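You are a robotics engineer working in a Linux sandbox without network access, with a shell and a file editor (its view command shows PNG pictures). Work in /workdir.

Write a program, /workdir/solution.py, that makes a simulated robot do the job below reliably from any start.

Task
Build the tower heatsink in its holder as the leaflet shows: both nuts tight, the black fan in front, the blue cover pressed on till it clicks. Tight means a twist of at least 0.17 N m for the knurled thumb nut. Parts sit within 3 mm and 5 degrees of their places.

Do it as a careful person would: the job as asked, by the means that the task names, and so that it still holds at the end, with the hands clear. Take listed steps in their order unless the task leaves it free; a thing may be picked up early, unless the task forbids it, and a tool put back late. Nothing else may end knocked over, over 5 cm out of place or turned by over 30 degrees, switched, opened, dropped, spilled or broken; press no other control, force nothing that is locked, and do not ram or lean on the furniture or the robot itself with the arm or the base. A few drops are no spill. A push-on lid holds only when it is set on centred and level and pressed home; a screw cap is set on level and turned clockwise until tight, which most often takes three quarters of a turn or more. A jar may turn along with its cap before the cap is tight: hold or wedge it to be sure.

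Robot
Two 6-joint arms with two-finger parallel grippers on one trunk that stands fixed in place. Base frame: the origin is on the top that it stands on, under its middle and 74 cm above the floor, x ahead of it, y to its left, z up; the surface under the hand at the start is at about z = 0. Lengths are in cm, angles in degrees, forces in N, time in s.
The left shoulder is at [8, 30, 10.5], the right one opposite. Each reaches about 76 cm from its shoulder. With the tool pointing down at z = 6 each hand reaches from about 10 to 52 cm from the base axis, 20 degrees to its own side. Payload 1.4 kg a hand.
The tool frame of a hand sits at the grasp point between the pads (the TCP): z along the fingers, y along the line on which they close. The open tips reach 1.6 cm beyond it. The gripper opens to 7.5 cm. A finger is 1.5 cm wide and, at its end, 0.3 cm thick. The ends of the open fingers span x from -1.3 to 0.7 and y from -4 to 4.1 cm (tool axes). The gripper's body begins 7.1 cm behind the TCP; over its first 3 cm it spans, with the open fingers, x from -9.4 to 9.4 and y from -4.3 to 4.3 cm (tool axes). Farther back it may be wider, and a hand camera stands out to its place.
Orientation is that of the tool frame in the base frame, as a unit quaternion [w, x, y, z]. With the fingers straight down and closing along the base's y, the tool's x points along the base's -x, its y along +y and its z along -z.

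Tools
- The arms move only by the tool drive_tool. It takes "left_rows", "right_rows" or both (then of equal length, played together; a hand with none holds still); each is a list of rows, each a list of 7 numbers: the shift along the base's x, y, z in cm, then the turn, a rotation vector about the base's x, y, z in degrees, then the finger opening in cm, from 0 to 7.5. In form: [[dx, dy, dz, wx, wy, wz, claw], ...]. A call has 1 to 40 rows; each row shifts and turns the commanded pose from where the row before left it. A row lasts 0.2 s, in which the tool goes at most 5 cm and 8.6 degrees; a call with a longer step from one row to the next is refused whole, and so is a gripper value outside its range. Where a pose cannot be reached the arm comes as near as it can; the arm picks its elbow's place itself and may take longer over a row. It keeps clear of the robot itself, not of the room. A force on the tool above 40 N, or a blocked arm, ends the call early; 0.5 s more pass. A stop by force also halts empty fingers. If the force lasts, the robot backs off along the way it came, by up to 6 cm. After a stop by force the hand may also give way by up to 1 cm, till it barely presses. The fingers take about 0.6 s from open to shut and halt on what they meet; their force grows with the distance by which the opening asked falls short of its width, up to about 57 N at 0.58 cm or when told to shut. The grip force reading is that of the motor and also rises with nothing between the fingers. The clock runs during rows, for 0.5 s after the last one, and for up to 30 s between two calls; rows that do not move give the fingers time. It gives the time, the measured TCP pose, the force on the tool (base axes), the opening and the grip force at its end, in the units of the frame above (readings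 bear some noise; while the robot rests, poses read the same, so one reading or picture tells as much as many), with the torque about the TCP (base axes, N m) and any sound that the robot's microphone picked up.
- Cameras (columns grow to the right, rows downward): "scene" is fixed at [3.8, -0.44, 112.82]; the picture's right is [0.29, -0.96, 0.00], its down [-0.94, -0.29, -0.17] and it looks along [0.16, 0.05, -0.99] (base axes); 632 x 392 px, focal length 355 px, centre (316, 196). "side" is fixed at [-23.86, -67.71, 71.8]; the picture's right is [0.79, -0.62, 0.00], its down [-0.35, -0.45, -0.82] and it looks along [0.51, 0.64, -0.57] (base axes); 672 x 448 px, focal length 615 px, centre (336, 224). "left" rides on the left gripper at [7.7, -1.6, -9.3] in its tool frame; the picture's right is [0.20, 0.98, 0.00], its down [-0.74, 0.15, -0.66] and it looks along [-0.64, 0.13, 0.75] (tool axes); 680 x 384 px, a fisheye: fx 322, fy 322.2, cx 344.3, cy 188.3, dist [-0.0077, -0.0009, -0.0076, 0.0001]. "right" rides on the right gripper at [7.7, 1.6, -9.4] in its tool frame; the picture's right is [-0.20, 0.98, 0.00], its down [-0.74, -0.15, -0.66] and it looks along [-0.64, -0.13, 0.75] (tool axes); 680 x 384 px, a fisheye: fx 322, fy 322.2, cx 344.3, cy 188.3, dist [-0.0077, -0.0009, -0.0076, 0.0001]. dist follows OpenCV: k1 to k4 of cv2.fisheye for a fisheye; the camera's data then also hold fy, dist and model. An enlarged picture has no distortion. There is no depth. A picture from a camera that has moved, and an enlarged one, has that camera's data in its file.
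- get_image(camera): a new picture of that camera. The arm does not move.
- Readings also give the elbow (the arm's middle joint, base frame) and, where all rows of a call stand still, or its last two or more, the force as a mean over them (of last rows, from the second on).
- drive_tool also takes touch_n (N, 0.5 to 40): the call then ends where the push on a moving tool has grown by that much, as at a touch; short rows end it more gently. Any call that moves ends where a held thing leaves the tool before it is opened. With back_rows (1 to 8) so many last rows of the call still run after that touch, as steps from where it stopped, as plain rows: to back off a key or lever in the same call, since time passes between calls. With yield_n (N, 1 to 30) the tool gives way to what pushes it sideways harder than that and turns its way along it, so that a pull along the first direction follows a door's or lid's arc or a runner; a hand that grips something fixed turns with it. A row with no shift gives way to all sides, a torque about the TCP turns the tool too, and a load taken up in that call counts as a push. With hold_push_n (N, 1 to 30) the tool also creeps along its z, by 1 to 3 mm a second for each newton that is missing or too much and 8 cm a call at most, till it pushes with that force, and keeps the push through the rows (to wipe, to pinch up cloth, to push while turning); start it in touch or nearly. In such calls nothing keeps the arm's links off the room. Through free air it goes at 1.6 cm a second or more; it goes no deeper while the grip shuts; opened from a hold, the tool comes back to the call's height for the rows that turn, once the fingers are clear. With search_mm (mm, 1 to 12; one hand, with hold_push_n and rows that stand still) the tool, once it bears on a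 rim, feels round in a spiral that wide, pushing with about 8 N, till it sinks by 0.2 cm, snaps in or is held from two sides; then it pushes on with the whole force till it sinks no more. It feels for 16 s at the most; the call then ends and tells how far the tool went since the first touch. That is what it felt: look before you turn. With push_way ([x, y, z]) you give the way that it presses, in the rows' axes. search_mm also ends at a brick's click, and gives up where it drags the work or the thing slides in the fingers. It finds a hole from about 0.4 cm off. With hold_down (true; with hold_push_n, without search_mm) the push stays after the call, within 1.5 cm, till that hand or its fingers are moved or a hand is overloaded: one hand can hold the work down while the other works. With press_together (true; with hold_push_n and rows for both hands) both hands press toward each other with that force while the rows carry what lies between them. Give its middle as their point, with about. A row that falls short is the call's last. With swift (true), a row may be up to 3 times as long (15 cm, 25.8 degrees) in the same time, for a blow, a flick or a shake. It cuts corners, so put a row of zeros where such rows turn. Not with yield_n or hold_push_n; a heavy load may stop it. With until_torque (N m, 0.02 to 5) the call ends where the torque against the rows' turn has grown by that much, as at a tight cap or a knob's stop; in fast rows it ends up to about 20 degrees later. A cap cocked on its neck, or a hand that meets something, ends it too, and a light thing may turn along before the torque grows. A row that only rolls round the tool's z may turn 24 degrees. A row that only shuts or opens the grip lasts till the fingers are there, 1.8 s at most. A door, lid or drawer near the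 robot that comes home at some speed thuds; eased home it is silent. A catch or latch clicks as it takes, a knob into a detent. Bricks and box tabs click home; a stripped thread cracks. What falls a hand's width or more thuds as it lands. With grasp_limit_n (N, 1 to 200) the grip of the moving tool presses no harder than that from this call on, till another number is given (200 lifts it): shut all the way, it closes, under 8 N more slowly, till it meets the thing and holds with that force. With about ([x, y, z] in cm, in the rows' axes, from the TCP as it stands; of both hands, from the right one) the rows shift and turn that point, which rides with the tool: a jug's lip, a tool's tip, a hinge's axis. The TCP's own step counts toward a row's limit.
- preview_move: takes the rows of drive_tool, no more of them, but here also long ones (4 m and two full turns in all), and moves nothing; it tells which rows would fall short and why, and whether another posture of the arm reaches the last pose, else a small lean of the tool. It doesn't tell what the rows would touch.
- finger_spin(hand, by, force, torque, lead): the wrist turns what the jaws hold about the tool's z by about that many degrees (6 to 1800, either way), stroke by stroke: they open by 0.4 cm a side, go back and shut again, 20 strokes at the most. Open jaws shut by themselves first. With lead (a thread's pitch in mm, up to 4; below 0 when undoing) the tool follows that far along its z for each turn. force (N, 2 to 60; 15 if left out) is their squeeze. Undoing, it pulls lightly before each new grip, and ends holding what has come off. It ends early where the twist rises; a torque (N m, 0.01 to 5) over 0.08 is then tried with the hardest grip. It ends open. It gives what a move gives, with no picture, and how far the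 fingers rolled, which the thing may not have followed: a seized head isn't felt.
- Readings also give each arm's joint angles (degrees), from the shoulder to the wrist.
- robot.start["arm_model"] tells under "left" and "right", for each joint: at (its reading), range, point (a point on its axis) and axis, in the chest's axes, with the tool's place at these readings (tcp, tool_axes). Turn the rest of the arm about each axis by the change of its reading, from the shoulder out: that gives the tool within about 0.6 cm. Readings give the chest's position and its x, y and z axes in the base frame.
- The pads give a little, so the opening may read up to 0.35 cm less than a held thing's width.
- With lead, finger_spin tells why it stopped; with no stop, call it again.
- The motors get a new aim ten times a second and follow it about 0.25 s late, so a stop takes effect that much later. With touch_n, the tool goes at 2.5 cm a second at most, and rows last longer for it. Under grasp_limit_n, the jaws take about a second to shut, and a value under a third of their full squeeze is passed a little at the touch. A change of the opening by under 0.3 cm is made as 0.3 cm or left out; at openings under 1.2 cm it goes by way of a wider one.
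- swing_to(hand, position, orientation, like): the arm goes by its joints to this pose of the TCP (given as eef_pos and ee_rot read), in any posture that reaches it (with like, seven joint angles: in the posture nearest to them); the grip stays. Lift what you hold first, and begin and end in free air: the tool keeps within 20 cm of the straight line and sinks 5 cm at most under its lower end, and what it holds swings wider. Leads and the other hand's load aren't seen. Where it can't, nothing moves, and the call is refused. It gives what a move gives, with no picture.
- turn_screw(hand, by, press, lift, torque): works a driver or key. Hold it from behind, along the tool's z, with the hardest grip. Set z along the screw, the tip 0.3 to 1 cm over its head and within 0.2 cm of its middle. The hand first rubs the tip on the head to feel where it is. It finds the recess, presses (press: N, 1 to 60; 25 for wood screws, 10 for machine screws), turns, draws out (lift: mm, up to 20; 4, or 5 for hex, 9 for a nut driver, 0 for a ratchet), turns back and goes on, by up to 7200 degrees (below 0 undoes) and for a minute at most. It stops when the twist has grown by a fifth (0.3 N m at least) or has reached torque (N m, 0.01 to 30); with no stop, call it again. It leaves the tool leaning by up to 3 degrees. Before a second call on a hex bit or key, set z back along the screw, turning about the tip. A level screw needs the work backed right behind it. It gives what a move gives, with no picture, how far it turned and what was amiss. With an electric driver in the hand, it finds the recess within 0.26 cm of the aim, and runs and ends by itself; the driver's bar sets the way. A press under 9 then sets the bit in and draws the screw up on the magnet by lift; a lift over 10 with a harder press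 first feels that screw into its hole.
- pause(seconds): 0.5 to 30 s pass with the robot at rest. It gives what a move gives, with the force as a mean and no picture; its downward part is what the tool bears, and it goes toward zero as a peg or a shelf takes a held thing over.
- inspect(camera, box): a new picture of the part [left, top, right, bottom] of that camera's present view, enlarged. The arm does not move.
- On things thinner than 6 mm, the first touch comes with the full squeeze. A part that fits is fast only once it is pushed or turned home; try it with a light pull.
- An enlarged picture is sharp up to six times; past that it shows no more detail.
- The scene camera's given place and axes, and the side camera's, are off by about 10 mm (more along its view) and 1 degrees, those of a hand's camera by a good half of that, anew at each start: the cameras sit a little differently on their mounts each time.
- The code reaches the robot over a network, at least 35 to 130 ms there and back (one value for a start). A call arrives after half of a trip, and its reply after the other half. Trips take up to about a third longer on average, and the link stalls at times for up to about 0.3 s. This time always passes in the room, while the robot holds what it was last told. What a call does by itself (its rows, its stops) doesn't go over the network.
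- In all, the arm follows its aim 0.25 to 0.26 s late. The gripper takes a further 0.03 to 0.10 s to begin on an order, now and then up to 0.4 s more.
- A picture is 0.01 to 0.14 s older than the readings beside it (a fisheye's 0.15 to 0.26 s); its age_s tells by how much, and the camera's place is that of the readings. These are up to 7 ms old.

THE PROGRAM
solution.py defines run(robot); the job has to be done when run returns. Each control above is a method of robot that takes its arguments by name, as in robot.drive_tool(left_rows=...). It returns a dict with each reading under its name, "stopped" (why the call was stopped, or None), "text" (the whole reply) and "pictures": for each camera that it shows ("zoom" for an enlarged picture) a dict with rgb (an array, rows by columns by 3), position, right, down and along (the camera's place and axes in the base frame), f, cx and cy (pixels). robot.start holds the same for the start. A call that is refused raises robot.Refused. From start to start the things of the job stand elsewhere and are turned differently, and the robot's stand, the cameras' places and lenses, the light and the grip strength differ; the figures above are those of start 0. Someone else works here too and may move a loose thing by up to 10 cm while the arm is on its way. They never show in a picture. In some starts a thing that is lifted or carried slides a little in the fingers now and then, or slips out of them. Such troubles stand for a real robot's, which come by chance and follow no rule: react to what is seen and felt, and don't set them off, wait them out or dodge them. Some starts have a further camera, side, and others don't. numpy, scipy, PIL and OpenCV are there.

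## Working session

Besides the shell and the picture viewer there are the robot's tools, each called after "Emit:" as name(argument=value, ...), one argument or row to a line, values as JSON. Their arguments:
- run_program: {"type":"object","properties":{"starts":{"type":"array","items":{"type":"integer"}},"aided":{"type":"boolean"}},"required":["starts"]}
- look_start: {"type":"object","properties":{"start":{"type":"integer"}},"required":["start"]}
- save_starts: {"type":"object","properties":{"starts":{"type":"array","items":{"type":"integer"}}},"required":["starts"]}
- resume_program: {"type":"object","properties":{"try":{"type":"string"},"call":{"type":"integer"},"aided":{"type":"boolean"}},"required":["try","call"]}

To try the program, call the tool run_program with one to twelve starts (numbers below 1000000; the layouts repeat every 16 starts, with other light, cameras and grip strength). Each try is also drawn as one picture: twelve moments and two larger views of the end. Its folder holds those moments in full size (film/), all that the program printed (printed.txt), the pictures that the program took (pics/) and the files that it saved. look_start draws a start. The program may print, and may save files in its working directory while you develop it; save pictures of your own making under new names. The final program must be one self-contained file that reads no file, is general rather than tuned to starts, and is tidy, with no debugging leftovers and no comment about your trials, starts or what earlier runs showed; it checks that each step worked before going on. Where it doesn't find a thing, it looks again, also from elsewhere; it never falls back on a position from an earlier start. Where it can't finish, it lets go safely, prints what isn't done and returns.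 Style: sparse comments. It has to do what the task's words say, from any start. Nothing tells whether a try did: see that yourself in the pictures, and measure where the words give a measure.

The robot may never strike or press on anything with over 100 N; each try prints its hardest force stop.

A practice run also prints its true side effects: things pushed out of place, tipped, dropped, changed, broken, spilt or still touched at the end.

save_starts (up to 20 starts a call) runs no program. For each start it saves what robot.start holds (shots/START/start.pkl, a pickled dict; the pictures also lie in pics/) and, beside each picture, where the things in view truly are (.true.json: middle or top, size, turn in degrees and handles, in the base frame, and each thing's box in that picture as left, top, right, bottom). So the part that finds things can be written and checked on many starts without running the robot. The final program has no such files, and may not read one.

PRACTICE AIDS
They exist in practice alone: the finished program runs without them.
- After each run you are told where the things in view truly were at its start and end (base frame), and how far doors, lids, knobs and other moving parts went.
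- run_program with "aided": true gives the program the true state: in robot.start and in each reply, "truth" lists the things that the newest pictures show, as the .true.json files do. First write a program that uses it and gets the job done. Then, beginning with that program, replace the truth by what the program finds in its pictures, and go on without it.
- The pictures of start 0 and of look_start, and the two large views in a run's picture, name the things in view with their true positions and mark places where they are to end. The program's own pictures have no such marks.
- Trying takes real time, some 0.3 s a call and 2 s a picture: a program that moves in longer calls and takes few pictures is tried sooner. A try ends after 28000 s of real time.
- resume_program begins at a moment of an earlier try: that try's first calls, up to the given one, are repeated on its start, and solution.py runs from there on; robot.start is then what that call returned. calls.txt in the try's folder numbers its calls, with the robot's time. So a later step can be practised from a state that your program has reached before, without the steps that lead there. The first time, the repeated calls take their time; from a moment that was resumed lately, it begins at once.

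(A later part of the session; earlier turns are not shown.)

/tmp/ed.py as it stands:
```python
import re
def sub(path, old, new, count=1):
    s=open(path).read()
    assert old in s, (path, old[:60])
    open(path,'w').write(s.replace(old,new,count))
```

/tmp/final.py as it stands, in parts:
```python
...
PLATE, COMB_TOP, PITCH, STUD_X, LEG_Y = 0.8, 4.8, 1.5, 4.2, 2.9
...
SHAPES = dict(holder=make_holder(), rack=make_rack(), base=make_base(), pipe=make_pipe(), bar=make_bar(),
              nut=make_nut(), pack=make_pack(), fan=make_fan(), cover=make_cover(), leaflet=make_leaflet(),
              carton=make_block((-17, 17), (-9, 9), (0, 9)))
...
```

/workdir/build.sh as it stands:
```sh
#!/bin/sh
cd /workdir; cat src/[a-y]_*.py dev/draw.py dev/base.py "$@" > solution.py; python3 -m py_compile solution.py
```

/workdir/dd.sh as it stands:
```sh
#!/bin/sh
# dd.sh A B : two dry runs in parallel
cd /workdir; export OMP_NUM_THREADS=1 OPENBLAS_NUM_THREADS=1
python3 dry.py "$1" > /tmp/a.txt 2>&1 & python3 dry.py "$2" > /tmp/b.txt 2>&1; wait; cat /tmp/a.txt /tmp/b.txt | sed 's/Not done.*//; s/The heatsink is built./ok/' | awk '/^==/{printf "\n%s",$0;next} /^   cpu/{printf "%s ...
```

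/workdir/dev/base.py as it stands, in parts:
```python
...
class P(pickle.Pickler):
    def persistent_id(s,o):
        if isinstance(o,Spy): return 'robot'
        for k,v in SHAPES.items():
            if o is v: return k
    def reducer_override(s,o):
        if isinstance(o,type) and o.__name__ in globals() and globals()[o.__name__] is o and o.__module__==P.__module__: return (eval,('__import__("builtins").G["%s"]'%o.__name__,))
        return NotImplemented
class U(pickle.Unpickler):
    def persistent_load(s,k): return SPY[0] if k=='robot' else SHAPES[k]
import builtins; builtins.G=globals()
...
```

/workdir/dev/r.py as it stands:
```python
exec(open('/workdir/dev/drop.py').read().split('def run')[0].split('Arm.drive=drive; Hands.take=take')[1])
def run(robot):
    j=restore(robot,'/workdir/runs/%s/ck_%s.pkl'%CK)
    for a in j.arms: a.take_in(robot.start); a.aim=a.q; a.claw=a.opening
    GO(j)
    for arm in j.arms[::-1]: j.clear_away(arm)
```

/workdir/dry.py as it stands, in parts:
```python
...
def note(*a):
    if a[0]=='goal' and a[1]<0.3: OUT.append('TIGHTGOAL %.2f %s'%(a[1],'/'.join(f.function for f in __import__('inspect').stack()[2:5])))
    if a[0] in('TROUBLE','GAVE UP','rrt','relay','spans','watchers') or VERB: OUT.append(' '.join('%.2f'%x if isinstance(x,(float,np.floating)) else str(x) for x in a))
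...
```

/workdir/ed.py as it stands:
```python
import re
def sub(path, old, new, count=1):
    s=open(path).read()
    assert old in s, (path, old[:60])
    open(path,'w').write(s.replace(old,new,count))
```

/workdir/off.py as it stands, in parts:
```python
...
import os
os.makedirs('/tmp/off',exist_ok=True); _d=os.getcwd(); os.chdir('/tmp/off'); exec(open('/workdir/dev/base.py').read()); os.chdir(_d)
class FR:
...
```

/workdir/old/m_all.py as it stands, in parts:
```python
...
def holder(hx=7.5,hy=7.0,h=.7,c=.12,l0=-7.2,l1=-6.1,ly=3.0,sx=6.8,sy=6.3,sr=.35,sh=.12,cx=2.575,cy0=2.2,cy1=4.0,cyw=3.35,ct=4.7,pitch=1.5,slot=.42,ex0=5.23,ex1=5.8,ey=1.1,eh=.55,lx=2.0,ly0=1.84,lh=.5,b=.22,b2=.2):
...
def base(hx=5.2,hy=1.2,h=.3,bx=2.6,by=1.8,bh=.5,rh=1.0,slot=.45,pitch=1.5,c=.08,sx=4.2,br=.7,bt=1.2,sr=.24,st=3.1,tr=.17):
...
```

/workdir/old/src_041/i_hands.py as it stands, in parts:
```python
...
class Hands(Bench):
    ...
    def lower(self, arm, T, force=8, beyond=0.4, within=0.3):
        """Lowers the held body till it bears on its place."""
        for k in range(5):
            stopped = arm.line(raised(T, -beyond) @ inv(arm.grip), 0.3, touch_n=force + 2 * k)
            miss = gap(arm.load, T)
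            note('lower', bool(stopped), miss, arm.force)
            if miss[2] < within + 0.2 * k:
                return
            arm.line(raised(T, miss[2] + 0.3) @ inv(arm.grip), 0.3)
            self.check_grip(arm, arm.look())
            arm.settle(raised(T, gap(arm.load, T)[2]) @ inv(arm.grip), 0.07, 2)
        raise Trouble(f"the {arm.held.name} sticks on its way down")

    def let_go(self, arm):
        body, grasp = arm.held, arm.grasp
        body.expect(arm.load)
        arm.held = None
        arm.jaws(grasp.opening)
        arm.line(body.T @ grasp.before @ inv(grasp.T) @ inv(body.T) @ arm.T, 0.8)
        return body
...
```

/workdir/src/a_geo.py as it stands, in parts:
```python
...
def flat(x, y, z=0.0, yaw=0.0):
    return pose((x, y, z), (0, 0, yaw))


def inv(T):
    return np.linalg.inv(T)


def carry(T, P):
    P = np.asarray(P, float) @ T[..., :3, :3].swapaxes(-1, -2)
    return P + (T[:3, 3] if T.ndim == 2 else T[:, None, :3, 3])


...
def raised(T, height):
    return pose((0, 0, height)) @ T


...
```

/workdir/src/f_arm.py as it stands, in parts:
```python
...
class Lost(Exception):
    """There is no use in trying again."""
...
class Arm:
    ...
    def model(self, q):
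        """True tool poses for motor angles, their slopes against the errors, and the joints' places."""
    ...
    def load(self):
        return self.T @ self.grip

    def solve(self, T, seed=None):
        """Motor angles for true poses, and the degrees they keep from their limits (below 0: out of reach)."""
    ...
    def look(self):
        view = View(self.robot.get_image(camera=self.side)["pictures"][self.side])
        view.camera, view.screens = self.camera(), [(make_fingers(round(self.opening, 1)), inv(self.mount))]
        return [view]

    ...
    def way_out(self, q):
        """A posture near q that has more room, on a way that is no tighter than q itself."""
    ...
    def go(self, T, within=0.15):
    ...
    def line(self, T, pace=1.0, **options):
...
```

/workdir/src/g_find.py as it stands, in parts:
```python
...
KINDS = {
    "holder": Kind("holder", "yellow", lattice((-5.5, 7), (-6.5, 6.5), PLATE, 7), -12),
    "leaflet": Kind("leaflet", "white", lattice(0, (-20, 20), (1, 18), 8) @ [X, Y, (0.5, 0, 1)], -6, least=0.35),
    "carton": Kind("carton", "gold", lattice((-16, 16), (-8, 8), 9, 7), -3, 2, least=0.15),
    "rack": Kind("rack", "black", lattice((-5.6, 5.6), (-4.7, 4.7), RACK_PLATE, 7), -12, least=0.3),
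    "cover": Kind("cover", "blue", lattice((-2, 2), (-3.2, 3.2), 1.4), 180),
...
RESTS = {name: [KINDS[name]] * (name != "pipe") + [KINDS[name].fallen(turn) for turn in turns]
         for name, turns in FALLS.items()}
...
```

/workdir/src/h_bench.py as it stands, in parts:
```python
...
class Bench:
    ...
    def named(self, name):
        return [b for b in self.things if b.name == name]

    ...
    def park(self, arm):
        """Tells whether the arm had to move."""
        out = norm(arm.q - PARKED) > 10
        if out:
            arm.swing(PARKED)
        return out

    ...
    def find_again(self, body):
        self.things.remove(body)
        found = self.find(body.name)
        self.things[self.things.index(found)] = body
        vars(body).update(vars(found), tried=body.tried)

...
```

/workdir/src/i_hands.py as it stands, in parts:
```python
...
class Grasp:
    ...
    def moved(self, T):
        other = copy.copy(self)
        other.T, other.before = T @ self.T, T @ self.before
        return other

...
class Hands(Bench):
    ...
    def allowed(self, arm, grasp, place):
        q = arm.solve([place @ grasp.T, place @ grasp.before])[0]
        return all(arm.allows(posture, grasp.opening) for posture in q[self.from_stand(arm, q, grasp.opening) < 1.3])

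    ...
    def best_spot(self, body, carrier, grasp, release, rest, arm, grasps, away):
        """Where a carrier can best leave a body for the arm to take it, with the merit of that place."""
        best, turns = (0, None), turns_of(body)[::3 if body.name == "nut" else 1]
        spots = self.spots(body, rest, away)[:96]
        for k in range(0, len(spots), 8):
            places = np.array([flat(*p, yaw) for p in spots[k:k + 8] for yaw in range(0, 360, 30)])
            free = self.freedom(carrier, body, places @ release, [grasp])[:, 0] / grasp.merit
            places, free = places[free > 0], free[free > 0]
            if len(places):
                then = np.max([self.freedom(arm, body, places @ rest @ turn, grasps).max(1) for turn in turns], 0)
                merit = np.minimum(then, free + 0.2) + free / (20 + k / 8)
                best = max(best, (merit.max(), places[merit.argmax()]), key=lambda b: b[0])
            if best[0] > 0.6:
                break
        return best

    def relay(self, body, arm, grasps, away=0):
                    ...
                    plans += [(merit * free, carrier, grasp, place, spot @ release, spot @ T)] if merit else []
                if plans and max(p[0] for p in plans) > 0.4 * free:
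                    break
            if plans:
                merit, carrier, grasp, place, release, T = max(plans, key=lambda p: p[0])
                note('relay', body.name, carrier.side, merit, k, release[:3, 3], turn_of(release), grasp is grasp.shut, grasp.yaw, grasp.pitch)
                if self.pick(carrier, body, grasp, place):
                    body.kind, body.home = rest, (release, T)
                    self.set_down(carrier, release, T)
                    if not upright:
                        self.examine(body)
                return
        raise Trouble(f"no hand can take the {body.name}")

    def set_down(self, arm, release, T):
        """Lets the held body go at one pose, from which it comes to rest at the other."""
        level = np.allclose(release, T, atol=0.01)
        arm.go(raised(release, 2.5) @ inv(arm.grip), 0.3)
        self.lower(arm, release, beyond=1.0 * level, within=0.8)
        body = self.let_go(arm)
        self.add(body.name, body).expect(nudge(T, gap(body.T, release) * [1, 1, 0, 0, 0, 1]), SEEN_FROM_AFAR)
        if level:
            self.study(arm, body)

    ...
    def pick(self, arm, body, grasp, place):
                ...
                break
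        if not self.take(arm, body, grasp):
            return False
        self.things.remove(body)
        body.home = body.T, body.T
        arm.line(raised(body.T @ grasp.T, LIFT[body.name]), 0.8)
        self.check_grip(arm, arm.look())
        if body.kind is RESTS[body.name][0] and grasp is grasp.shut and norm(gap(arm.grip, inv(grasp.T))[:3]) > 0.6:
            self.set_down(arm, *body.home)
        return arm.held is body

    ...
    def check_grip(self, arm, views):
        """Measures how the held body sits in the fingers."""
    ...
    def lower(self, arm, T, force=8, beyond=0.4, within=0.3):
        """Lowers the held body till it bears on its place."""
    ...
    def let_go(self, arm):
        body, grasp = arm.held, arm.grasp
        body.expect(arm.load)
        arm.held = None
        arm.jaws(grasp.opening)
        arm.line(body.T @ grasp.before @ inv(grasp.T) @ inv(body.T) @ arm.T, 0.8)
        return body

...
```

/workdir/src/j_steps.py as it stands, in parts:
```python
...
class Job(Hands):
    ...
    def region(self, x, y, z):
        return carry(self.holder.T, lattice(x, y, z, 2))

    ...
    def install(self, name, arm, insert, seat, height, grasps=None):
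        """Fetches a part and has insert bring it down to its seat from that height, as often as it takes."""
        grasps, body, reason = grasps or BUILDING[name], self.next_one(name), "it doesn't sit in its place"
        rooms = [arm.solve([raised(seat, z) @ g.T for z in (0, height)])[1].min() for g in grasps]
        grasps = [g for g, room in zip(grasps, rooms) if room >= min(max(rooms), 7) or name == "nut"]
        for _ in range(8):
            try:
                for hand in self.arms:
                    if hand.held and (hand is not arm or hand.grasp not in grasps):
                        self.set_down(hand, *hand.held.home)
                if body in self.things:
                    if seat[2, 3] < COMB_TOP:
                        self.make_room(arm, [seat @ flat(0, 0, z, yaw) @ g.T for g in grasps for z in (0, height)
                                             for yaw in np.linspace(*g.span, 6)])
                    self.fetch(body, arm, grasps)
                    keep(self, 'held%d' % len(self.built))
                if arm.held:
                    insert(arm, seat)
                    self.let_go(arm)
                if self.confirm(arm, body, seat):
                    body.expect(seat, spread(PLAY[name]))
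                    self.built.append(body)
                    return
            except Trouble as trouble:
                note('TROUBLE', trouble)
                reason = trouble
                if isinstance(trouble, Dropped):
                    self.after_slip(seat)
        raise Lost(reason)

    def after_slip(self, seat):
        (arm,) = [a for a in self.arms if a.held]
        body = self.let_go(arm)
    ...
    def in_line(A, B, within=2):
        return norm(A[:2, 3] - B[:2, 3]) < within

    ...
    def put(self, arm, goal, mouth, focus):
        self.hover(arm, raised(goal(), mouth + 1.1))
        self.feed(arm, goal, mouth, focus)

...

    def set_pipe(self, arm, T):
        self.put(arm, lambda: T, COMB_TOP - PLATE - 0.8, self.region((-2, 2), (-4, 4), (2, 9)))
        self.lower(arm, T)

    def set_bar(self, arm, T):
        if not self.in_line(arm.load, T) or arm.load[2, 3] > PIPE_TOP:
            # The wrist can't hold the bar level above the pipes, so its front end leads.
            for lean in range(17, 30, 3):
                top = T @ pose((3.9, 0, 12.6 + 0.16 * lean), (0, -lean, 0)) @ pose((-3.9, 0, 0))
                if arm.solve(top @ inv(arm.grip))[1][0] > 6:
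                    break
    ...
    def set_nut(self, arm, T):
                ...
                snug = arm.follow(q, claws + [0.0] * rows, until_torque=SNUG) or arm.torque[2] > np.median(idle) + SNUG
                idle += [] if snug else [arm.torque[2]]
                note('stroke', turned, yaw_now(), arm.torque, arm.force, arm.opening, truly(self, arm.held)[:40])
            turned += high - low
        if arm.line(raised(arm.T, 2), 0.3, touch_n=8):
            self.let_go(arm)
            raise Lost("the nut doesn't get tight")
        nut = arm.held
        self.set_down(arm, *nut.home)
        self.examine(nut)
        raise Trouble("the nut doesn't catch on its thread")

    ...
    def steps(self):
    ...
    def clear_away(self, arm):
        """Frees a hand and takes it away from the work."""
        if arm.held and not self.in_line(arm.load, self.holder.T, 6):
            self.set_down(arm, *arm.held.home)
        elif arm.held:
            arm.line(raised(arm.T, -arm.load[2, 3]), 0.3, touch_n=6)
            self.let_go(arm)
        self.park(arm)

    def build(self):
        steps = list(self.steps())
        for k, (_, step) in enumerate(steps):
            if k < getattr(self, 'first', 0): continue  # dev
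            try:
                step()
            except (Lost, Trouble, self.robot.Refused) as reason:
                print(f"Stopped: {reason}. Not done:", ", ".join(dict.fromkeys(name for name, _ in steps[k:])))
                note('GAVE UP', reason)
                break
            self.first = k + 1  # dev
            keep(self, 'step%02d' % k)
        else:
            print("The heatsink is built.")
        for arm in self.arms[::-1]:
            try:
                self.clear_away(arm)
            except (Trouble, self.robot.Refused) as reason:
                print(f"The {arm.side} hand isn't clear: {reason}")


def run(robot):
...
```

```bash
cd /workdir && cp -r src old/src_062 && cat > /tmp/e.py <<'EOF'
exec(open('/workdir/ed.py').read())
H='/workdir/src/i_hands.py'; J='/workdir/src/j_steps.py'; A='/workdir/src/f_arm.py'
sub(H,'''                best = max(best, (merit.max(), places[merit.argmax()]), key=lambda b: b[0])
''','''                best = next(((merit[i], places[i]) for i in np.argsort(-merit)[:6]
                             if merit[i] > best[0] and self.allowed(carrier, grasp, places[i] @ release)), best)
''')
sub(H,'''                    self.set_down(carrier, release, T)
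''','''                    self.set_down(carrier)
''')
sub(H,'''    def set_down(self, arm, release, T):
        """Lets the held body go at one pose, from which it comes to rest at the other."""
        level = np.allclose(release, T, atol=0.01)
        arm.go(raised(release, 2.5) @ inv(arm.grip), 0.3)
        self.lower(arm, release, beyond=1.0 * level, within=0.8)
        body = self.let_go(arm)
''','''    def new_home(self, arm):
        """Chooses another place for the held body, by how it sits in the fingers now."""
        body, grasp = arm.held, arm.grasp.moved(inv(arm.grip) @ inv(arm.grasp.T))
        body.T = body.home[1]
        release, T = flat(*-body.T[:2, 3]) @ body.home
        merit, spot = self.best_spot(body, arm, grasp, release, T, arm, [grasp], 0)
        if merit:
            body.home = spot @ release, spot @ T

    def set_down(self, arm):
        """Lets the held body go at the first pose of its home, from which it comes to rest at the second."""
        release, T = arm.held.home
        level = np.allclose(release, T, atol=0.01)
        try:
            arm.go(raised(release, 2.5) @ inv(arm.grip), 0.3)
            self.lower(arm, release, beyond=1.0 * level, within=0.8)
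        except Trouble as trouble:
            if not isinstance(trouble, Dropped) and arm.held.name != "pipe":
                self.new_home(arm)
            raise
        body = self.let_go(arm)
''')
sub(H,"self.set_down(arm, *body.home)","self.set_down(arm)")
sub(J,"self.set_down(hand, *hand.held.home)","self.set_down(hand)")
sub(J,"self.set_down(arm, *nut.home)","self.set_down(arm)")
sub(J,'''                    self.after_slip(seat)
        raise Lost(reason)
''','''                    self.after_slip(seat)
                elif arm.held:
                    self.check_grip(arm, arm.look())
        raise Lost(reason)
''')
sub(J,'''        if arm.held and not self.in_line(arm.load, self.holder.T, 6):
            self.set_down(arm, *arm.held.home)
        elif arm.held:
            arm.line(raised(arm.T, -arm.load[2, 3]), 0.3, touch_n=6)
            self.let_go(arm)
        self.park(arm)
''','''        for k in range(5):
            try:
                if arm.held and k < 3 and not self.in_line(arm.load, self.holder.T, 6):
                    self.set_down(arm)
                elif arm.held:
                    if k < 4:
                        arm.line(raised(arm.T, -carry(arm.load, arm.held.shape.corners)[:, 2].min()), 0.3, touch_n=6)
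                    self.let_go(arm)
                self.park(arm)
                return
            except Dropped:
                arm.held = None
            except (Trouble, self.robot.Refused) as reason:
                note('TROUBLE', reason)
                arm.aim = arm.q
        print(f"The {arm.side} hand may not be clear of the work.")
''')
sub(J,'''            try:
                self.clear_away(arm)
            except (Trouble, self.robot.Refused) as reason:
                print(f"The {arm.side} hand isn't clear: {reason}")
''','''            self.clear_away(arm)
''')
sub(J,'''    def set_pipe(self, arm, T):
        self.put(arm, lambda: T, COMB_TOP - PLATE - 0.8, self.region((-2, 2), (-4, 4), (2, 9)))
''','''    def set_pipe(self, arm, T):
        mouth = COMB_TOP - PLATE - 0.8
        (q,), (room,) = arm.solve(raised(T, mouth + 1.1) @ inv(arm.grip))
        if room > 0 and not self.in_line(arm.load, T):
            # A pipe may slide far down in the fingers on its way.
            near = arm.way_out(q)
            arm.go(arm.model(near)[0][0], 0.2)
            self.check_grip(arm, arm.look())
        self.put(arm, lambda: T, mouth, self.region((-2, 2), (-4, 4), (2, 9)))
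''')
EOF
python3 /tmp/e.py; sed -i "s/except (Trouble, self.robot.Refused) as reason:\n                note/X/" src/j_steps.py; grep -n "def flat" -A6 src/a_geo.py; grep -n "def expect" -B12 -A10 src/d_fit.py src/b_shape.py | head -60; cat dev/drop.py
```

```text
23:def flat(x, y, z=0.0, yaw=0.0):
24-    return pose((x, y, z), (0, 0, yaw))
25-
26-
27-def inv(T):
28-    return np.linalg.inv(T)
29-
src/d_fit.py-1-# ---------------------------------------------------------------- fitting shapes to pictures
src/d_fit.py-2-
src/d_fit.py-3-ON_TABLE = spread((3, 3, 0, 0, 0, 20))
src/d_fit.py-4-
src/d_fit.py-5-
src/d_fit.py-6-class Body:
src/d_fit.py-7-    """A shape or a camera at a pose; doubt is that pose's covariance, or None where it is taken as known."""
src/d_fit.py-8-
src/d_fit.py-9-    def __init__(self, shape, T, doubt=None):
src/d_fit.py-10-        self.shape = shape
src/d_fit.py-11-        self.expect(T, doubt)
src/d_fit.py-12-
src/d_fit.py:13:    def expect(self, T, doubt=None):
src/d_fit.py-14-        self.T, self.prior, self.doubt, self.rest = T.copy(), T.copy(), doubt, doubt
src/d_fit.py-15-
src/d_fit.py-16-    def corners(self):
src/d_fit.py-17-        return carry(self.T, self.shape.frame)
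src/d_fit.py-18-
src/d_fit.py-19-    def middle(self):
src/d_fit.py-20-        return self.corners().mean(0)
src/d_fit.py-21-
src/d_fit.py-22-    def gaps(self, centres, radii):
src/d_fit.py-23-        """How far rows of balls keep from the body."""

DROP=dict(left=None,done=set(),rng=None,names=None)
_drive=Arm.drive; _take=Hands.take
def take(s,arm,body,grasp):
    ok=_take(s,arm,body,grasp); DROP['left']=None
    if ok and id(body) not in DROP['done'] and DROP['rng'].random()<DROP['names'].get(body.name,0):
        DROP['left']=int(DROP['rng'].uniform(5,42)); note('will drop',body.name,DROP['left'])
    return ok
def drive(s,steps,claws=None,**o):
    import inspect
    k=DROP['left']
    if not s.held or k is None: return _drive(s,steps,claws,**o)
    if any(f.function in('align','lower','watch','hook','feed','let_go') for f in inspect.stack()[1:9]): DROP['left']=None; return _drive(s,steps,claws,**o)
    if k>=len(steps): DROP['left']-=len(steps); return _drive(s,steps,claws,**o)
    DROP['left']=None; DROP['done'].add(id(s.held))
    w=min(s.opening+.7,7.5); st=np.vstack([steps[:k+1],np.zeros((3,6))]); _drive(s,st,np.r_[np.zeros(k),[w]*4])
    note('TROUBLE test drop',s.held.name); _drive(s,np.zeros((4,6)),0); s.aim=s.q
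    raise Trouble('test drop: still held')
Arm.drive=drive; Hands.take=take
def set_nut(s,arm,T):
    x,(low,high)=(inv(s.holder.T)@T)[0,3],arm.grasp.span
    start=lambda:s.over("bar",x,THREAD_START,high-4)
    s.put(arm,start,STUD_TOP-THREAD_START,s.region((x-1.5,x+1.5),(-1.5,1.5),(3,5.5))); s.lower(arm,start(),beyond=.1)
_seated=Hands.seated
def seated(s,arm,body,T): return _seated(s,arm,body,raised(T,.45) if body.name=='nut' else T)
Job.set_nut=set_nut; Hands.seated=seated
def run(robot):
    SPY[0]=robot=Spy(robot); DROP['rng']=np.random.default_rng(int(robot.start['pictures']['scene']['rgb'].sum())+SEED); DROP['names']=NAMES
    j=Job(robot); steps=list(j.steps()); packs=0
    for k,(name,step) in enumerate(steps):
        if 'packs' in name:
            z=COMB_TOP+packs*PACK_H; step=lambda:j.install("pack",j.right,j.set_pack,j.place(0,z),HOVER-z)
        elif k>7 and packs<4 or k==len(steps)-1: break
        try: step(); packs+='packs' in name
        except (Lost,Trouble,robot.Refused) as reason:
            print('FAILED',name,reason); note('GAVE UP',name,reason)
            if k<6: break
            for arm in j.arms[::-1]: j.clear_away(arm)
            if 'nut' in name or 'pack' in name:
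                for b in j.named('nut' if 'nut' in name else 'pack'):
                    if b.tried or id(b) in DROP['done']: b.name='leaflet'
        keep(j,'step%02d'%k)
SEED=2
NAMES={'base':0,'bar':.6,'pipe':0,'nut':1,'pack':.4,'black fan':.6,'white fan':.6,'cover':1}
```

```bash
cd /workdir && cat > /tmp/e.py <<'EOF'
exec(open('/workdir/ed.py').read())
J='/workdir/src/j_steps.py'
sub(J,'''            except (Trouble, self.robot.Refused) as reason:
                note('TROUBLE', reason)
                arm.aim = arm.q
''','''            except (Trouble, self.robot.Refused):
                arm.aim = arm.q
''')
EOF
python3 /tmp/e.py; cat > /tmp/g.py <<'EOF'
CK=('062_start56','step11')
def GO(j):
    j.find_again(j.named('white fan')[0])
    for name,step in list(j.steps())[12:]:
        try: step()
        except (Lost,Trouble) as e: print(name,e); note('GAVE UP',e); break
EOF
./build.sh dev/r.py /tmp/g.py; sed -n 598,606p runs/062_start56/calls.txt
```

```text
598 1266.2 s drive_tool
599 1268.2 s drive_tool
600 1268.3 s get_image
601 1271.7 s drive_tool
602 1273.1 s drive_tool
603 1275.1 s drive_tool
604 1275.2 s get_image
605 1275.3 s inspect
606 1275.5 s inspect
```

Emit:
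resume_program(
  try="062_start56",
  call=603,
)

```text
start 56: the program crashed; ended at 1687 s after 231 calls; force stops 0; side effects: none; picture: runs/063_start56/film.png
truly, at the start (base frame, cm): copper base block middle [24.1, 18.0, 1.6], turned -114.0 degrees; looped heat pipe middle [40.6, 18.5, 7.0], turned -90.0 degrees; looped heat pipe middle [44.4, 18.5, 7.0], turned -90.0 degrees; looped heat pipe middle [48.4, 18.5, 7.0], turned -90.0 degrees; clamp bar middle [46.6, 28.1, 0.9], turned -85.0 degrees; fin pack middle [22.0, -28.4, 1.0], turned 88.0 degrees; fin pack middle [19.3, -12.2, 1.0], turned -75.0 degrees; fin pack middle [35.7, -25.9, 1.0], turned 80.0 degrees; fin pack middle [34.5, -38.5, 1.0], turned -155.0 degrees; slide-on fan middle [43.7, -26.7, 4.2], turned -76.0 degrees; slide-on fan middle [50.7, -39.4, 4.2], turned -101.0 degrees; knurled thumb nut middle [25.3, 1.3, 0.7], turned -65.0 degrees; knurled thumb nut middle [41.1, -0.3, 0.7], turned -12.0 degrees; top cover middle [41.5, 6.7, 0.7], turned -140.0 degrees; carton middle [48.0, 43.5, 4.5], turned 0.0 degrees; tower heatsink leaflet middle [61.8, -9.8, 13.3], turned -91.0 degrees
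truly, at the end (base frame, cm): copper base block middle [37.0, -10.5, 2.4], turned -91.0 degrees; looped heat pipe middle [38.5, -10.5, 7.6], turned -90.0 degrees; looped heat pipe middle [37.0, -10.5, 7.6], turned -90.0 degrees; looped heat pipe middle [35.5, -10.5, 7.6], turned -90.0 degrees; clamp bar middle [37.1, -10.4, 3.1], turned 89.0 degrees; fin pack middle [37.0, -10.5, 9.8], turned 90.0 degrees; fin pack middle [37.0, -10.5, 7.8], turned -90.0 degrees; fin pack middle [37.0, -10.5, 5.8], turned 90.0 degrees; fin pack middle [37.1, -10.5, 11.8], turned -90.0 degrees; slide-on fan middle [43.7, -26.7, 4.2], turned -76.0 degrees; slide-on fan middle [40.4, -10.5, 8.9], turned 90.0 degrees; knurled thumb nut middle [41.2, -10.6, 3.7], turned -66.0 degrees; knurled thumb nut middle [32.8, -10.4, 3.7], turned 167.0 degrees; top cover middle [41.5, 6.7, 0.7], turned -140.0 degrees; tower heatsink leaflet middle [61.8, -9.8, 13.3], turned -91.0 degrees
Traceback (most recent call last):
  File "solution.py", line 2441, in run
    GO(j)
    ~~^^^
  File "solution.py", line 2447, in GO
    try: step()
         ~~~~^^
  File "solution.py", line 2320, in <lambda>
    yield "the black fan", lambda: self.install("black fan", right, self.set_fan, place(-FAN_X, COMB_TOP), 9.8)
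                                   ~~~~~~~~~~~~^^^^^^^^^^^^^^^^^^^^^^^^^^^^^^^^^^^^^^^^^^^^^^^^^^^^^^^^^^^^^^^^
  File "solution.py", line 2064, in install
    self.fetch(body, arm, grasps)
    ~~~~~~~~~~^^^^^^^^^^^^^^^^^^^
  File "solution.py", line 1815, in fetch
    self.relay(body, arm, grasps)
    ~~~~~~~~~~^^^^^^^^^^^^^^^^^^^
  File "solution.py", line 1761, in relay
    for k, rest in enumerate(rests[:1 if upright else rests.index(body.kind) + 1]):
                                                      ~~~~~~~~~~~^^^^^^^^^^^
ValueError: <<run_path>.Kind object at 0x7fa3f5909a90> is not in list
```

```bash
cd /workdir && grep -E "relay|TROUBLE|slipped|find |chosen|seated|HEARD" runs/063_start56/log.txt | cut -c1-160; python3 - <<'EOF'
exec(open('/workdir/ed.py').read())
sub('/workdir/dev/base.py','''        for k,v in SHAPES.items():
            if o is v: return k
''','''        for k,v in SHAPES.items():
            if o is v: return k
        if isinstance(o,Kind):
            for n,ks in {**{n:[k] for n,k in KINDS.items()},**RESTS}.items():
                for i,k in enumerate(ks):
                    if k is o: return (n,i)
''')
sub('/workdir/dev/base.py','''SPY[0] if k=='robot' else SHAPES[k]''','''SPY[0] if k=='robot' else (RESTS.get(k[0]) or [KINDS[k[0]]])[k[1]] if isinstance(k,tuple) else SHAPES[k]''')
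EOF
./build.sh dev/t.py; cat dev/t.py; PAT='TROUBLE|GAVE|TIGHT|LIMIT' ./dd.sh "[0,1]" "[2,3]" | grep -v "rrt\|fan f2/line/lower 0.15"
```

```text
597 find white fan (np.float64(0.7915450247750545), array([ 51.05, -40.62]))
603 chosen 2 [ 15.84  88.97 -16.32] 
661 relay white fan right 0.05 1 [ 22.59 -11.75   5.28] [-63.11 -98.28 -32.98] False 270 15
697 chosen 1 [ 89.25 -54.13  89.04] 
701 relay white fan right 0.51 0 [26.27  7.09  0.  ] [  0.   0. 180.] True 0 25
724 chosen 3 [   0.33 -173.4    -0.52] 
736 relay white fan left 1.05 1 [27.12  5.88  1.81] [ 23.51 -87.75  23.51] True 0 -40
758 chosen 1 [ 23.87 -87.68  23.87] 
763 relay white fan left 0.43 0 [14.    0.55  0.  ] [  0.   0. 150.] True 0 25
785 chosen 0 [  0.    -0.   149.17] 
821 seated white fan 0.57 0.57 [ 0.   -0.02 -0.1   0.11  1.17  0.91] 

== 0 ok   cpu 54 rows 3277 relays ['bar', 'pack', 'white', 'cover'] spans [64, 56]
     TIGHTGOAL 0.28 hover/put/set_pipe
     TIGHT pack f2/travel/swing -0.26 [('wall', -0.26, -9)]
     TIGHT pack f2/line/take -0.26 [('wall', -0.26, -9)]
     TIGHT pack f2/line/pick -0.26 [('wall', -0.26, -9)]
     TIGHT pack f2/travel/swing 0.01 [('wall', 0.01, -85)]
== 1 ok   cpu 56 rows 3231 relays ['base', 'bar', 'black', 'pack', 'white'] spans [52, 56]
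     TIGHTGOAL 0.28 hover/put/set_pipe
     TIGHT pack f2/travel/swing -0.90 [('wall', -0.9, -9)]
     TIGHT pack f2/line/take -0.90 [('wall', -0.9, -9)]
     TIGHT pack f2/line/pick -0.90 [('wall', -0.9, -9)]
     TIGHT pack f2/travel/swing -0.62 [('wall', -0.62, -85)]
== 2 ok   cpu 57 rows 3477 relays ['bar', 'pack', 'pack', 'white', 'cover'] spans [68, 68]
     TIGHTGOAL 0.28 hover/put/set_pipe
== 3 ok   cpu 47 rows 3137 relays ['bar', 'black', 'cover'] spans [54, 56]
     TIGHTGOAL 0.28 hover/put/set_pipe
```

Emit:
run_program(
  starts=[60,61,62,63,64,65],
)

```text
start 60: the program ran to its end; ended at 382 s after 257 calls; force stops 0; side effects: none; picture: runs/064_start60/film.png
truly, at the start (base frame, cm): copper base block middle [22.4, -8.2, 1.6], turned -16.0 degrees; looped heat pipe middle [40.6, 18.5, 7.0], turned -90.0 degrees; looped heat pipe middle [44.4, 18.5, 7.0], turned -90.0 degrees; looped heat pipe middle [48.4, 18.5, 7.0], turned -90.0 degrees; clamp bar middle [23.4, 13.6, 0.9], turned -64.0 degrees; fin pack middle [20.1, -21.6, 1.0], turned 2.0 degrees; fin pack middle [26.3, -41.6, 1.0], turned 58.0 degrees; fin pack middle [34.5, -24.6, 1.0], turned 163.0 degrees; fin pack middle [37.5, -35.2, 1.0], turned 45.0 degrees; slide-on fan middle [46.4, -23.9, 4.2], turned -92.0 degrees; slide-on fan middle [49.1, -43.9, 4.2], turned -70.0 degrees; knurled thumb nut middle [33.8, 9.8, 0.7], turned -94.0 degrees; knurled thumb nut middle [29.6, 2.9, 0.7], turned -101.0 degrees; top cover middle [43.8, 2.5, 0.7], turned -105.0 degrees; carton middle [48.0, 43.5, 4.5], turned 0.0 degrees; tower heatsink leaflet middle [60.7, -10.0, 13.3], turned -89.0 degrees
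truly, at the end (base frame, cm): copper base block middle [37.0, -10.7, 2.6], turned -90.0 degrees; looped heat pipe middle [40.6, 18.5, 7.0], turned -90.0 degrees; looped heat pipe middle [44.4, 18.5, 7.0], turned -90.0 degrees; looped heat pipe middle [48.4, 18.5, 7.0], turned -90.0 degrees; clamp bar middle [23.4, 13.6, 0.9], turned -64.0 degrees; fin pack middle [20.1, -21.6, 1.0], turned 2.0 degrees; fin pack middle [26.3, -41.6, 1.0], turned 58.0 degrees; fin pack middle [34.5, -24.6, 1.0], turned 163.0 degrees; fin pack middle [37.5, -35.2, 1.0], turned 45.0 degrees; slide-on fan middle [46.4, -23.9, 4.2], turned -92.0 degrees; slide-on fan middle [49.1, -43.9, 4.2], turned -70.0 degrees; knurled thumb nut middle [33.8, 9.8, 0.7], turned -94.0 degrees; knurled thumb nut middle [29.6, 2.9, 0.7], turned -101.0 degrees; top cover middle [43.8, 2.5, 0.7], turned -105.0 degrees; carton middle [48.0, 43.5, 4.5], turned 0.0 degrees; carton middle [48.0, -59.5, 4.5], turned 0.0 degrees
Stopped: the left arm can't reach its goal. Not done: the base, the pipes, the clamp bar, the front nut, the back nut, the fin packs, the white fan, the black fan, the cover, pressing the cover on

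start 61: the program ran to its end; ended at 479 s after 226 calls; force stops 0; side effects: none; picture: runs/064_start61/film.png
truly, at the start (base frame, cm): copper base block middle [13.0, 6.9, 1.6], turned 51.0 degrees; looped heat pipe middle [40.6, 18.5, 7.0], turned -90.0 degrees; looped heat pipe middle [44.4, 18.5, 7.0], turned -90.0 degrees; looped heat pipe middle [48.4, 18.5, 7.0], turned -90.0 degrees; clamp bar middle [19.8, 26.7, 0.9], turned -16.0 degrees; fin pack middle [38.7, -36.6, 1.0], turned 166.0 degrees; fin pack middle [19.7, -14.0, 1.0], turned 95.0 degrees; fin pack middle [31.8, -23.5, 1.0], turned -38.0 degrees; fin pack middle [20.2, -31.5, 1.0], turned -119.0 degrees; slide-on fan middle [45.9, -26.0, 4.2], turned -105.0 degrees; slide-on fan middle [52.5, -41.8, 4.2], turned 122.0 degrees; knurled thumb nut middle [16.1, -0.6, 0.7], turned -104.0 degrees; knurled thumb nut middle [28.8, 5.8, 0.7], turned -100.0 degrees; top cover middle [41.7, 2.5, 0.7], turned -97.0 degrees; carton middle [48.0, 43.5, 4.5], turned 0.0 degrees; tower heatsink leaflet middle [62.0, -11.7, 13.3], turned -90.0 degrees
truly, at the end (base frame, cm): copper base block middle [37.0, -10.5, 2.4], turned 90.0 degrees; looped heat pipe middle [38.6, -10.5, 7.6], turned -90.0 degrees; looped heat pipe middle [37.1, -10.5, 7.6], turned -90.0 degrees; looped heat pipe middle [35.5, -10.5, 7.6], turned -90.0 degrees; clamp bar middle [19.8, 26.7, 0.9], turned -16.0 degrees; fin pack middle [38.7, -36.6, 1.0], turned 166.0 degrees; fin pack middle [19.7, -14.0, 1.0], turned 95.0 degrees; fin pack middle [31.8, -23.5, 1.0], turned -38.0 degrees; fin pack middle [20.2, -31.5, 1.0], turned -119.0 degrees; slide-on fan middle [45.9, -26.0, 4.2], turned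 -105.0 degrees; slide-on fan middle [52.5, -41.8, 4.2], turned 122.0 degrees; knurled thumb nut middle [16.1, -0.6, 0.7], turned -104.0 degrees; knurled thumb nut middle [28.8, 5.8, 0.7], turned -100.0 degrees; top cover middle [41.7, 2.5, 0.7], turned -97.0 degrees; carton middle [48.0, 43.5, 4.5], turned 0.0 degrees
Stopped: no hand can take the bar. Not done: the clamp bar, the front nut, the back nut, the fin packs, the white fan, the black fan, the cover, pressing the cover on

start 62: the program ran to its end; ended at 1726 s after 770 calls; force stops 0; side effects: none; picture: runs/064_start62/film.png
truly, at the start (base frame, cm): copper base block middle [10.6, 10.9, 1.6], turned 82.0 degrees; looped heat pipe middle [35.6, 23.5, 7.0], turned -90.0 degrees; looped heat pipe middle [39.4, 23.5, 7.0], turned -90.0 degrees; looped heat pipe middle [43.4, 23.5, 7.0], turned -90.0 degrees; clamp bar middle [22.7, 29.9, 0.9], turned 95.0 degrees; fin pack middle [12.2, -2.3, 1.0], turned 16.0 degrees; fin pack middle [26.5, -38.0, 1.0], turned -55.0 degrees; fin pack middle [23.2, -22.2, 1.0], turned 150.0 degrees; fin pack middle [48.1, -31.7, 1.0], turned -26.0 degrees; slide-on fan middle [33.9, -23.3, 4.2], turned -112.0 degrees; slide-on fan middle [35.9, -35.9, 4.2], turned -81.0 degrees; knurled thumb nut middle [32.3, 13.4, 0.7], turned -128.0 degrees; knurled thumb nut middle [19.9, 11.1, 0.7], turned -101.0 degrees; top cover middle [39.6, 11.5, 0.7], turned -100.0 degrees; carton middle [43.0, 48.5, 4.5], turned 0.0 degrees; carton middle [43.0, -54.5, 4.5], turned 0.0 degrees
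truly, at the end (base frame, cm): copper base block middle [32.0, -5.5, 2.4], turned 89.0 degrees; looped heat pipe middle [33.5, -5.5, 7.6], turned -90.0 degrees; looped heat pipe middle [32.0, -5.5, 7.6], turned -90.0 degrees; looped heat pipe middle [30.5, -5.5, 7.6], turned -90.0 degrees; clamp bar middle [32.1, -5.5, 3.1], turned 90.0 degrees; fin pack middle [32.0, -5.5, 7.8], turned 90.0 degrees; fin pack middle [32.0, -5.5, 11.8], turned 90.0 degrees; fin pack middle [32.0, -5.5, 5.8], turned -90.0 degrees; fin pack middle [32.0, -5.5, 9.8], turned 90.0 degrees; slide-on fan middle [44.9, -23.2, 4.1], turned -50.0 degrees; slide-on fan middle [35.3, -5.5, 8.9], turned 90.0 degrees; knurled thumb nut middle [27.8, -5.4, 3.7], turned 81.0 degrees; knurled thumb nut middle [36.2, -5.6, 3.7], turned 78.0 degrees; top cover middle [39.6, 11.5, 0.7], turned -100.0 degrees; carton middle [43.0, 48.5, 4.5], turned 0.0 degrees; carton middle [43.0, -54.5, 4.5], turned 0.0 degrees
Stopped: the black fan is nowhere to be seen. Not done: the black fan, the cover, pressing the cover on

start 63: the program ran to its end; ended at 1732 s after 836 calls; force stops 0; side effects: none; picture: runs/064_start63/film.png
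truly, at the start (base frame, cm): copper base block middle [38.3, 28.8, 1.6], turned -60.0 degrees; looped heat pipe middle [40.6, 18.5, 7.0], turned -90.0 degrees; looped heat pipe middle [44.4, 18.5, 7.0], turned -90.0 degrees; looped heat pipe middle [48.4, 18.5, 7.0], turned -90.0 degrees; clamp bar middle [16.1, 20.9, 0.9], turned -132.0 degrees; fin pack middle [36.6, -32.7, 1.0], turned -115.0 degrees; fin pack middle [19.2, -12.7, 1.0], turned 123.0 degrees; fin pack middle [37.2, -44.4, 1.0], turned -62.0 degrees; fin pack middle [21.6, -28.4, 1.0], turned -75.0 degrees; slide-on fan middle [46.8, -23.1, 4.2], turned -109.0 degrees; slide-on fan middle [47.9, -37.9, 4.2], turned -10.0 degrees; knurled thumb nut middle [34.9, 13.0, 0.7], turned -118.0 degrees; knurled thumb nut middle [25.6, -4.3, 0.7], turned -18.0 degrees; top cover middle [43.1, 3.7, 0.7], turned -18.0 degrees; carton middle [48.0, 43.5, 4.5], turned 0.0 degrees; carton middle [48.0, -59.5, 4.5], turned 0.0 degrees
truly, at the end (base frame, cm): copper base block middle [37.0, -10.5, 2.4], turned 89.0 degrees; looped heat pipe middle [38.5, -10.5, 7.6], turned -90.0 degrees; looped heat pipe middle [37.0, -10.5, 7.6], turned -90.0 degrees; looped heat pipe middle [35.5, -10.5, 7.6], turned -90.0 degrees; clamp bar middle [37.0, -10.5, 3.1], turned -91.0 degrees; fin pack middle [37.0, -10.5, 7.8], turned -90.0 degrees; fin pack middle [37.1, -10.5, 5.8], turned 90.0 degrees; fin pack middle [37.1, -10.5, 11.8], turned 90.0 degrees; fin pack middle [37.1, -10.5, 9.8], turned 90.0 degrees; slide-on fan middle [33.7, -10.5, 8.9], turned -90.0 degrees; slide-on fan middle [40.4, -10.5, 8.9], turned 90.0 degrees; knurled thumb nut middle [41.2, -10.6, 3.7], turned -119.0 degrees; knurled thumb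 nut middle [32.8, -10.5, 3.7], turned -23.0 degrees; top cover middle [37.0, -10.5, 13.5], turned 90.0 degrees
The heatsink is built.

start 64: the program ran to its end; ended at 2034 s after 832 calls; force stops 0; side effects: tw fan front is still touched; picture: runs/064_start64/film.png
truly, at the start (base frame, cm): copper base block middle [20.2, 19.7, 1.6], turned 83.0 degrees; looped heat pipe middle [35.6, 23.5, 7.0], turned -90.0 degrees; looped heat pipe middle [39.4, 23.5, 7.0], turned -90.0 degrees; looped heat pipe middle [43.4, 23.5, 7.0], turned -90.0 degrees; clamp bar middle [57.2, 28.4, 0.9], turned -167.0 degrees; fin pack middle [25.2, -30.9, 1.0], turned 106.0 degrees; fin pack middle [8.5, -11.4, 1.0], turned 6.0 degrees; fin pack middle [53.1, -31.6, 1.0], turned -105.0 degrees; fin pack middle [21.5, -17.6, 1.0], turned -111.0 degrees; slide-on fan middle [37.9, -19.7, 4.2], turned 29.0 degrees; slide-on fan middle [38.3, -33.8, 4.2], turned -71.0 degrees; knurled thumb nut middle [14.6, 1.5, 0.7], turned 15.0 degrees; knurled thumb nut middle [24.0, 6.4, 0.7], turned -154.0 degrees; top cover middle [38.4, 11.3, 0.7], turned -107.0 degrees; carton middle [43.0, 48.5, 4.5], turned 0.0 degrees; carton middle [43.0, -54.5, 4.5], turned 0.0 degrees
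truly, at the end (base frame, cm): copper base block middle [32.0, -5.5, 2.4], turned 90.0 degrees; looped heat pipe middle [33.5, -5.5, 7.6], turned -90.0 degrees; looped heat pipe middle [32.0, -5.5, 7.6], turned -90.0 degrees; looped heat pipe middle [30.5, -5.5, 7.6], turned -90.0 degrees; clamp bar middle [32.0, -5.5, 3.1], turned 89.0 degrees; fin pack middle [32.0, -5.5, 9.8], turned -89.0 degrees; fin pack middle [32.0, -5.5, 7.8], turned 91.0 degrees; fin pack middle [32.0, -5.4, 11.8], turned -89.0 degrees; fin pack middle [32.0, -5.5, 5.8], turned -89.0 degrees; slide-on fan middle [14.6, 22.0, 4.0], turned 62.0 degrees; slide-on fan middle [35.3, -5.4, 8.9], turned 91.0 degrees; knurled thumb nut middle [36.2, -5.5, 3.7], turned 0.0 degrees; knurled thumb nut middle [27.8, -5.5, 3.7], turned -174.0 degrees; top cover middle [38.4, 11.3, 0.7], turned -107.0 degrees; carton middle [43.0, -54.5, 4.5], turned 0.0 degrees; carton middle [43.0, 48.5, 4.5], turned 0.0 degrees
Stopped: the black fan is nowhere to be seen. Not done: the black fan, the cover, pressing the cover on

start 65: the program ran to its end; ended at 1747 s after 813 calls; force stops 0; side effects: none; picture: runs/064_start65/film.png
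truly, at the start (base frame, cm): copper base block middle [63.6, 23.6, 1.6], turned 107.0 degrees; looped heat pipe middle [40.6, 18.5, 7.0], turned -90.0 degrees; looped heat pipe middle [44.4, 18.5, 7.0], turned -90.0 degrees; looped heat pipe middle [48.4, 18.5, 7.0], turned -90.0 degrees; clamp bar middle [18.1, 24.9, 0.9], turned -64.0 degrees; fin pack middle [21.7, -39.8, 1.0], turned 157.0 degrees; fin pack middle [18.3, -12.4, 1.0], turned -103.0 degrees; fin pack middle [36.0, -27.8, 1.0], turned 15.0 degrees; fin pack middle [35.6, -38.9, 1.0], turned -93.0 degrees; slide-on fan middle [46.7, -20.6, 4.2], turned 85.0 degrees; slide-on fan middle [52.4, -40.2, 4.2], turned 27.0 degrees; knurled thumb nut middle [24.2, 5.3, 0.7], turned -26.0 degrees; knurled thumb nut middle [22.8, -1.6, 0.7], turned -96.0 degrees; top cover middle [45.5, 6.0, 0.7], turned -72.0 degrees; carton middle [48.0, 43.5, 4.5], turned 0.0 degrees; tower heatsink leaflet middle [60.6, -9.4, 13.3], turned -91.0 degrees
truly, at the end (base frame, cm): copper base block middle [37.0, -10.5, 2.4], turned 89.0 degrees; looped heat pipe middle [38.5, -10.5, 7.6], turned -90.0 degrees; looped heat pipe middle [37.0, -10.5, 7.6], turned -90.0 degrees; looped heat pipe middle [35.5, -10.5, 7.6], turned -90.0 degrees; clamp bar middle [37.1, -10.4, 3.1], turned -91.0 degrees; fin pack middle [37.1, -10.5, 11.8], turned -90.0 degrees; fin pack middle [37.0, -10.5, 7.8], turned -90.0 degrees; fin pack middle [37.0, -10.5, 5.8], turned 90.0 degrees; fin pack middle [37.0, -10.5, 9.8], turned 90.0 degrees; slide-on fan middle [33.7, -10.5, 8.9], turned -90.0 degrees; slide-on fan middle [40.4, -10.5, 8.9], turned 90.0 degrees; knurled thumb nut middle [41.2, -10.6, 3.7], turned -153.0 degrees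; knurled thumb nut middle [32.8, -10.4, 3.7], turned -125.0 degrees; top cover middle [37.0, -10.5, 13.5], turned -90.0 degrees; carton middle [48.0, -59.5, 4.5], turned 0.0 degrees
The heatsink is built.
```

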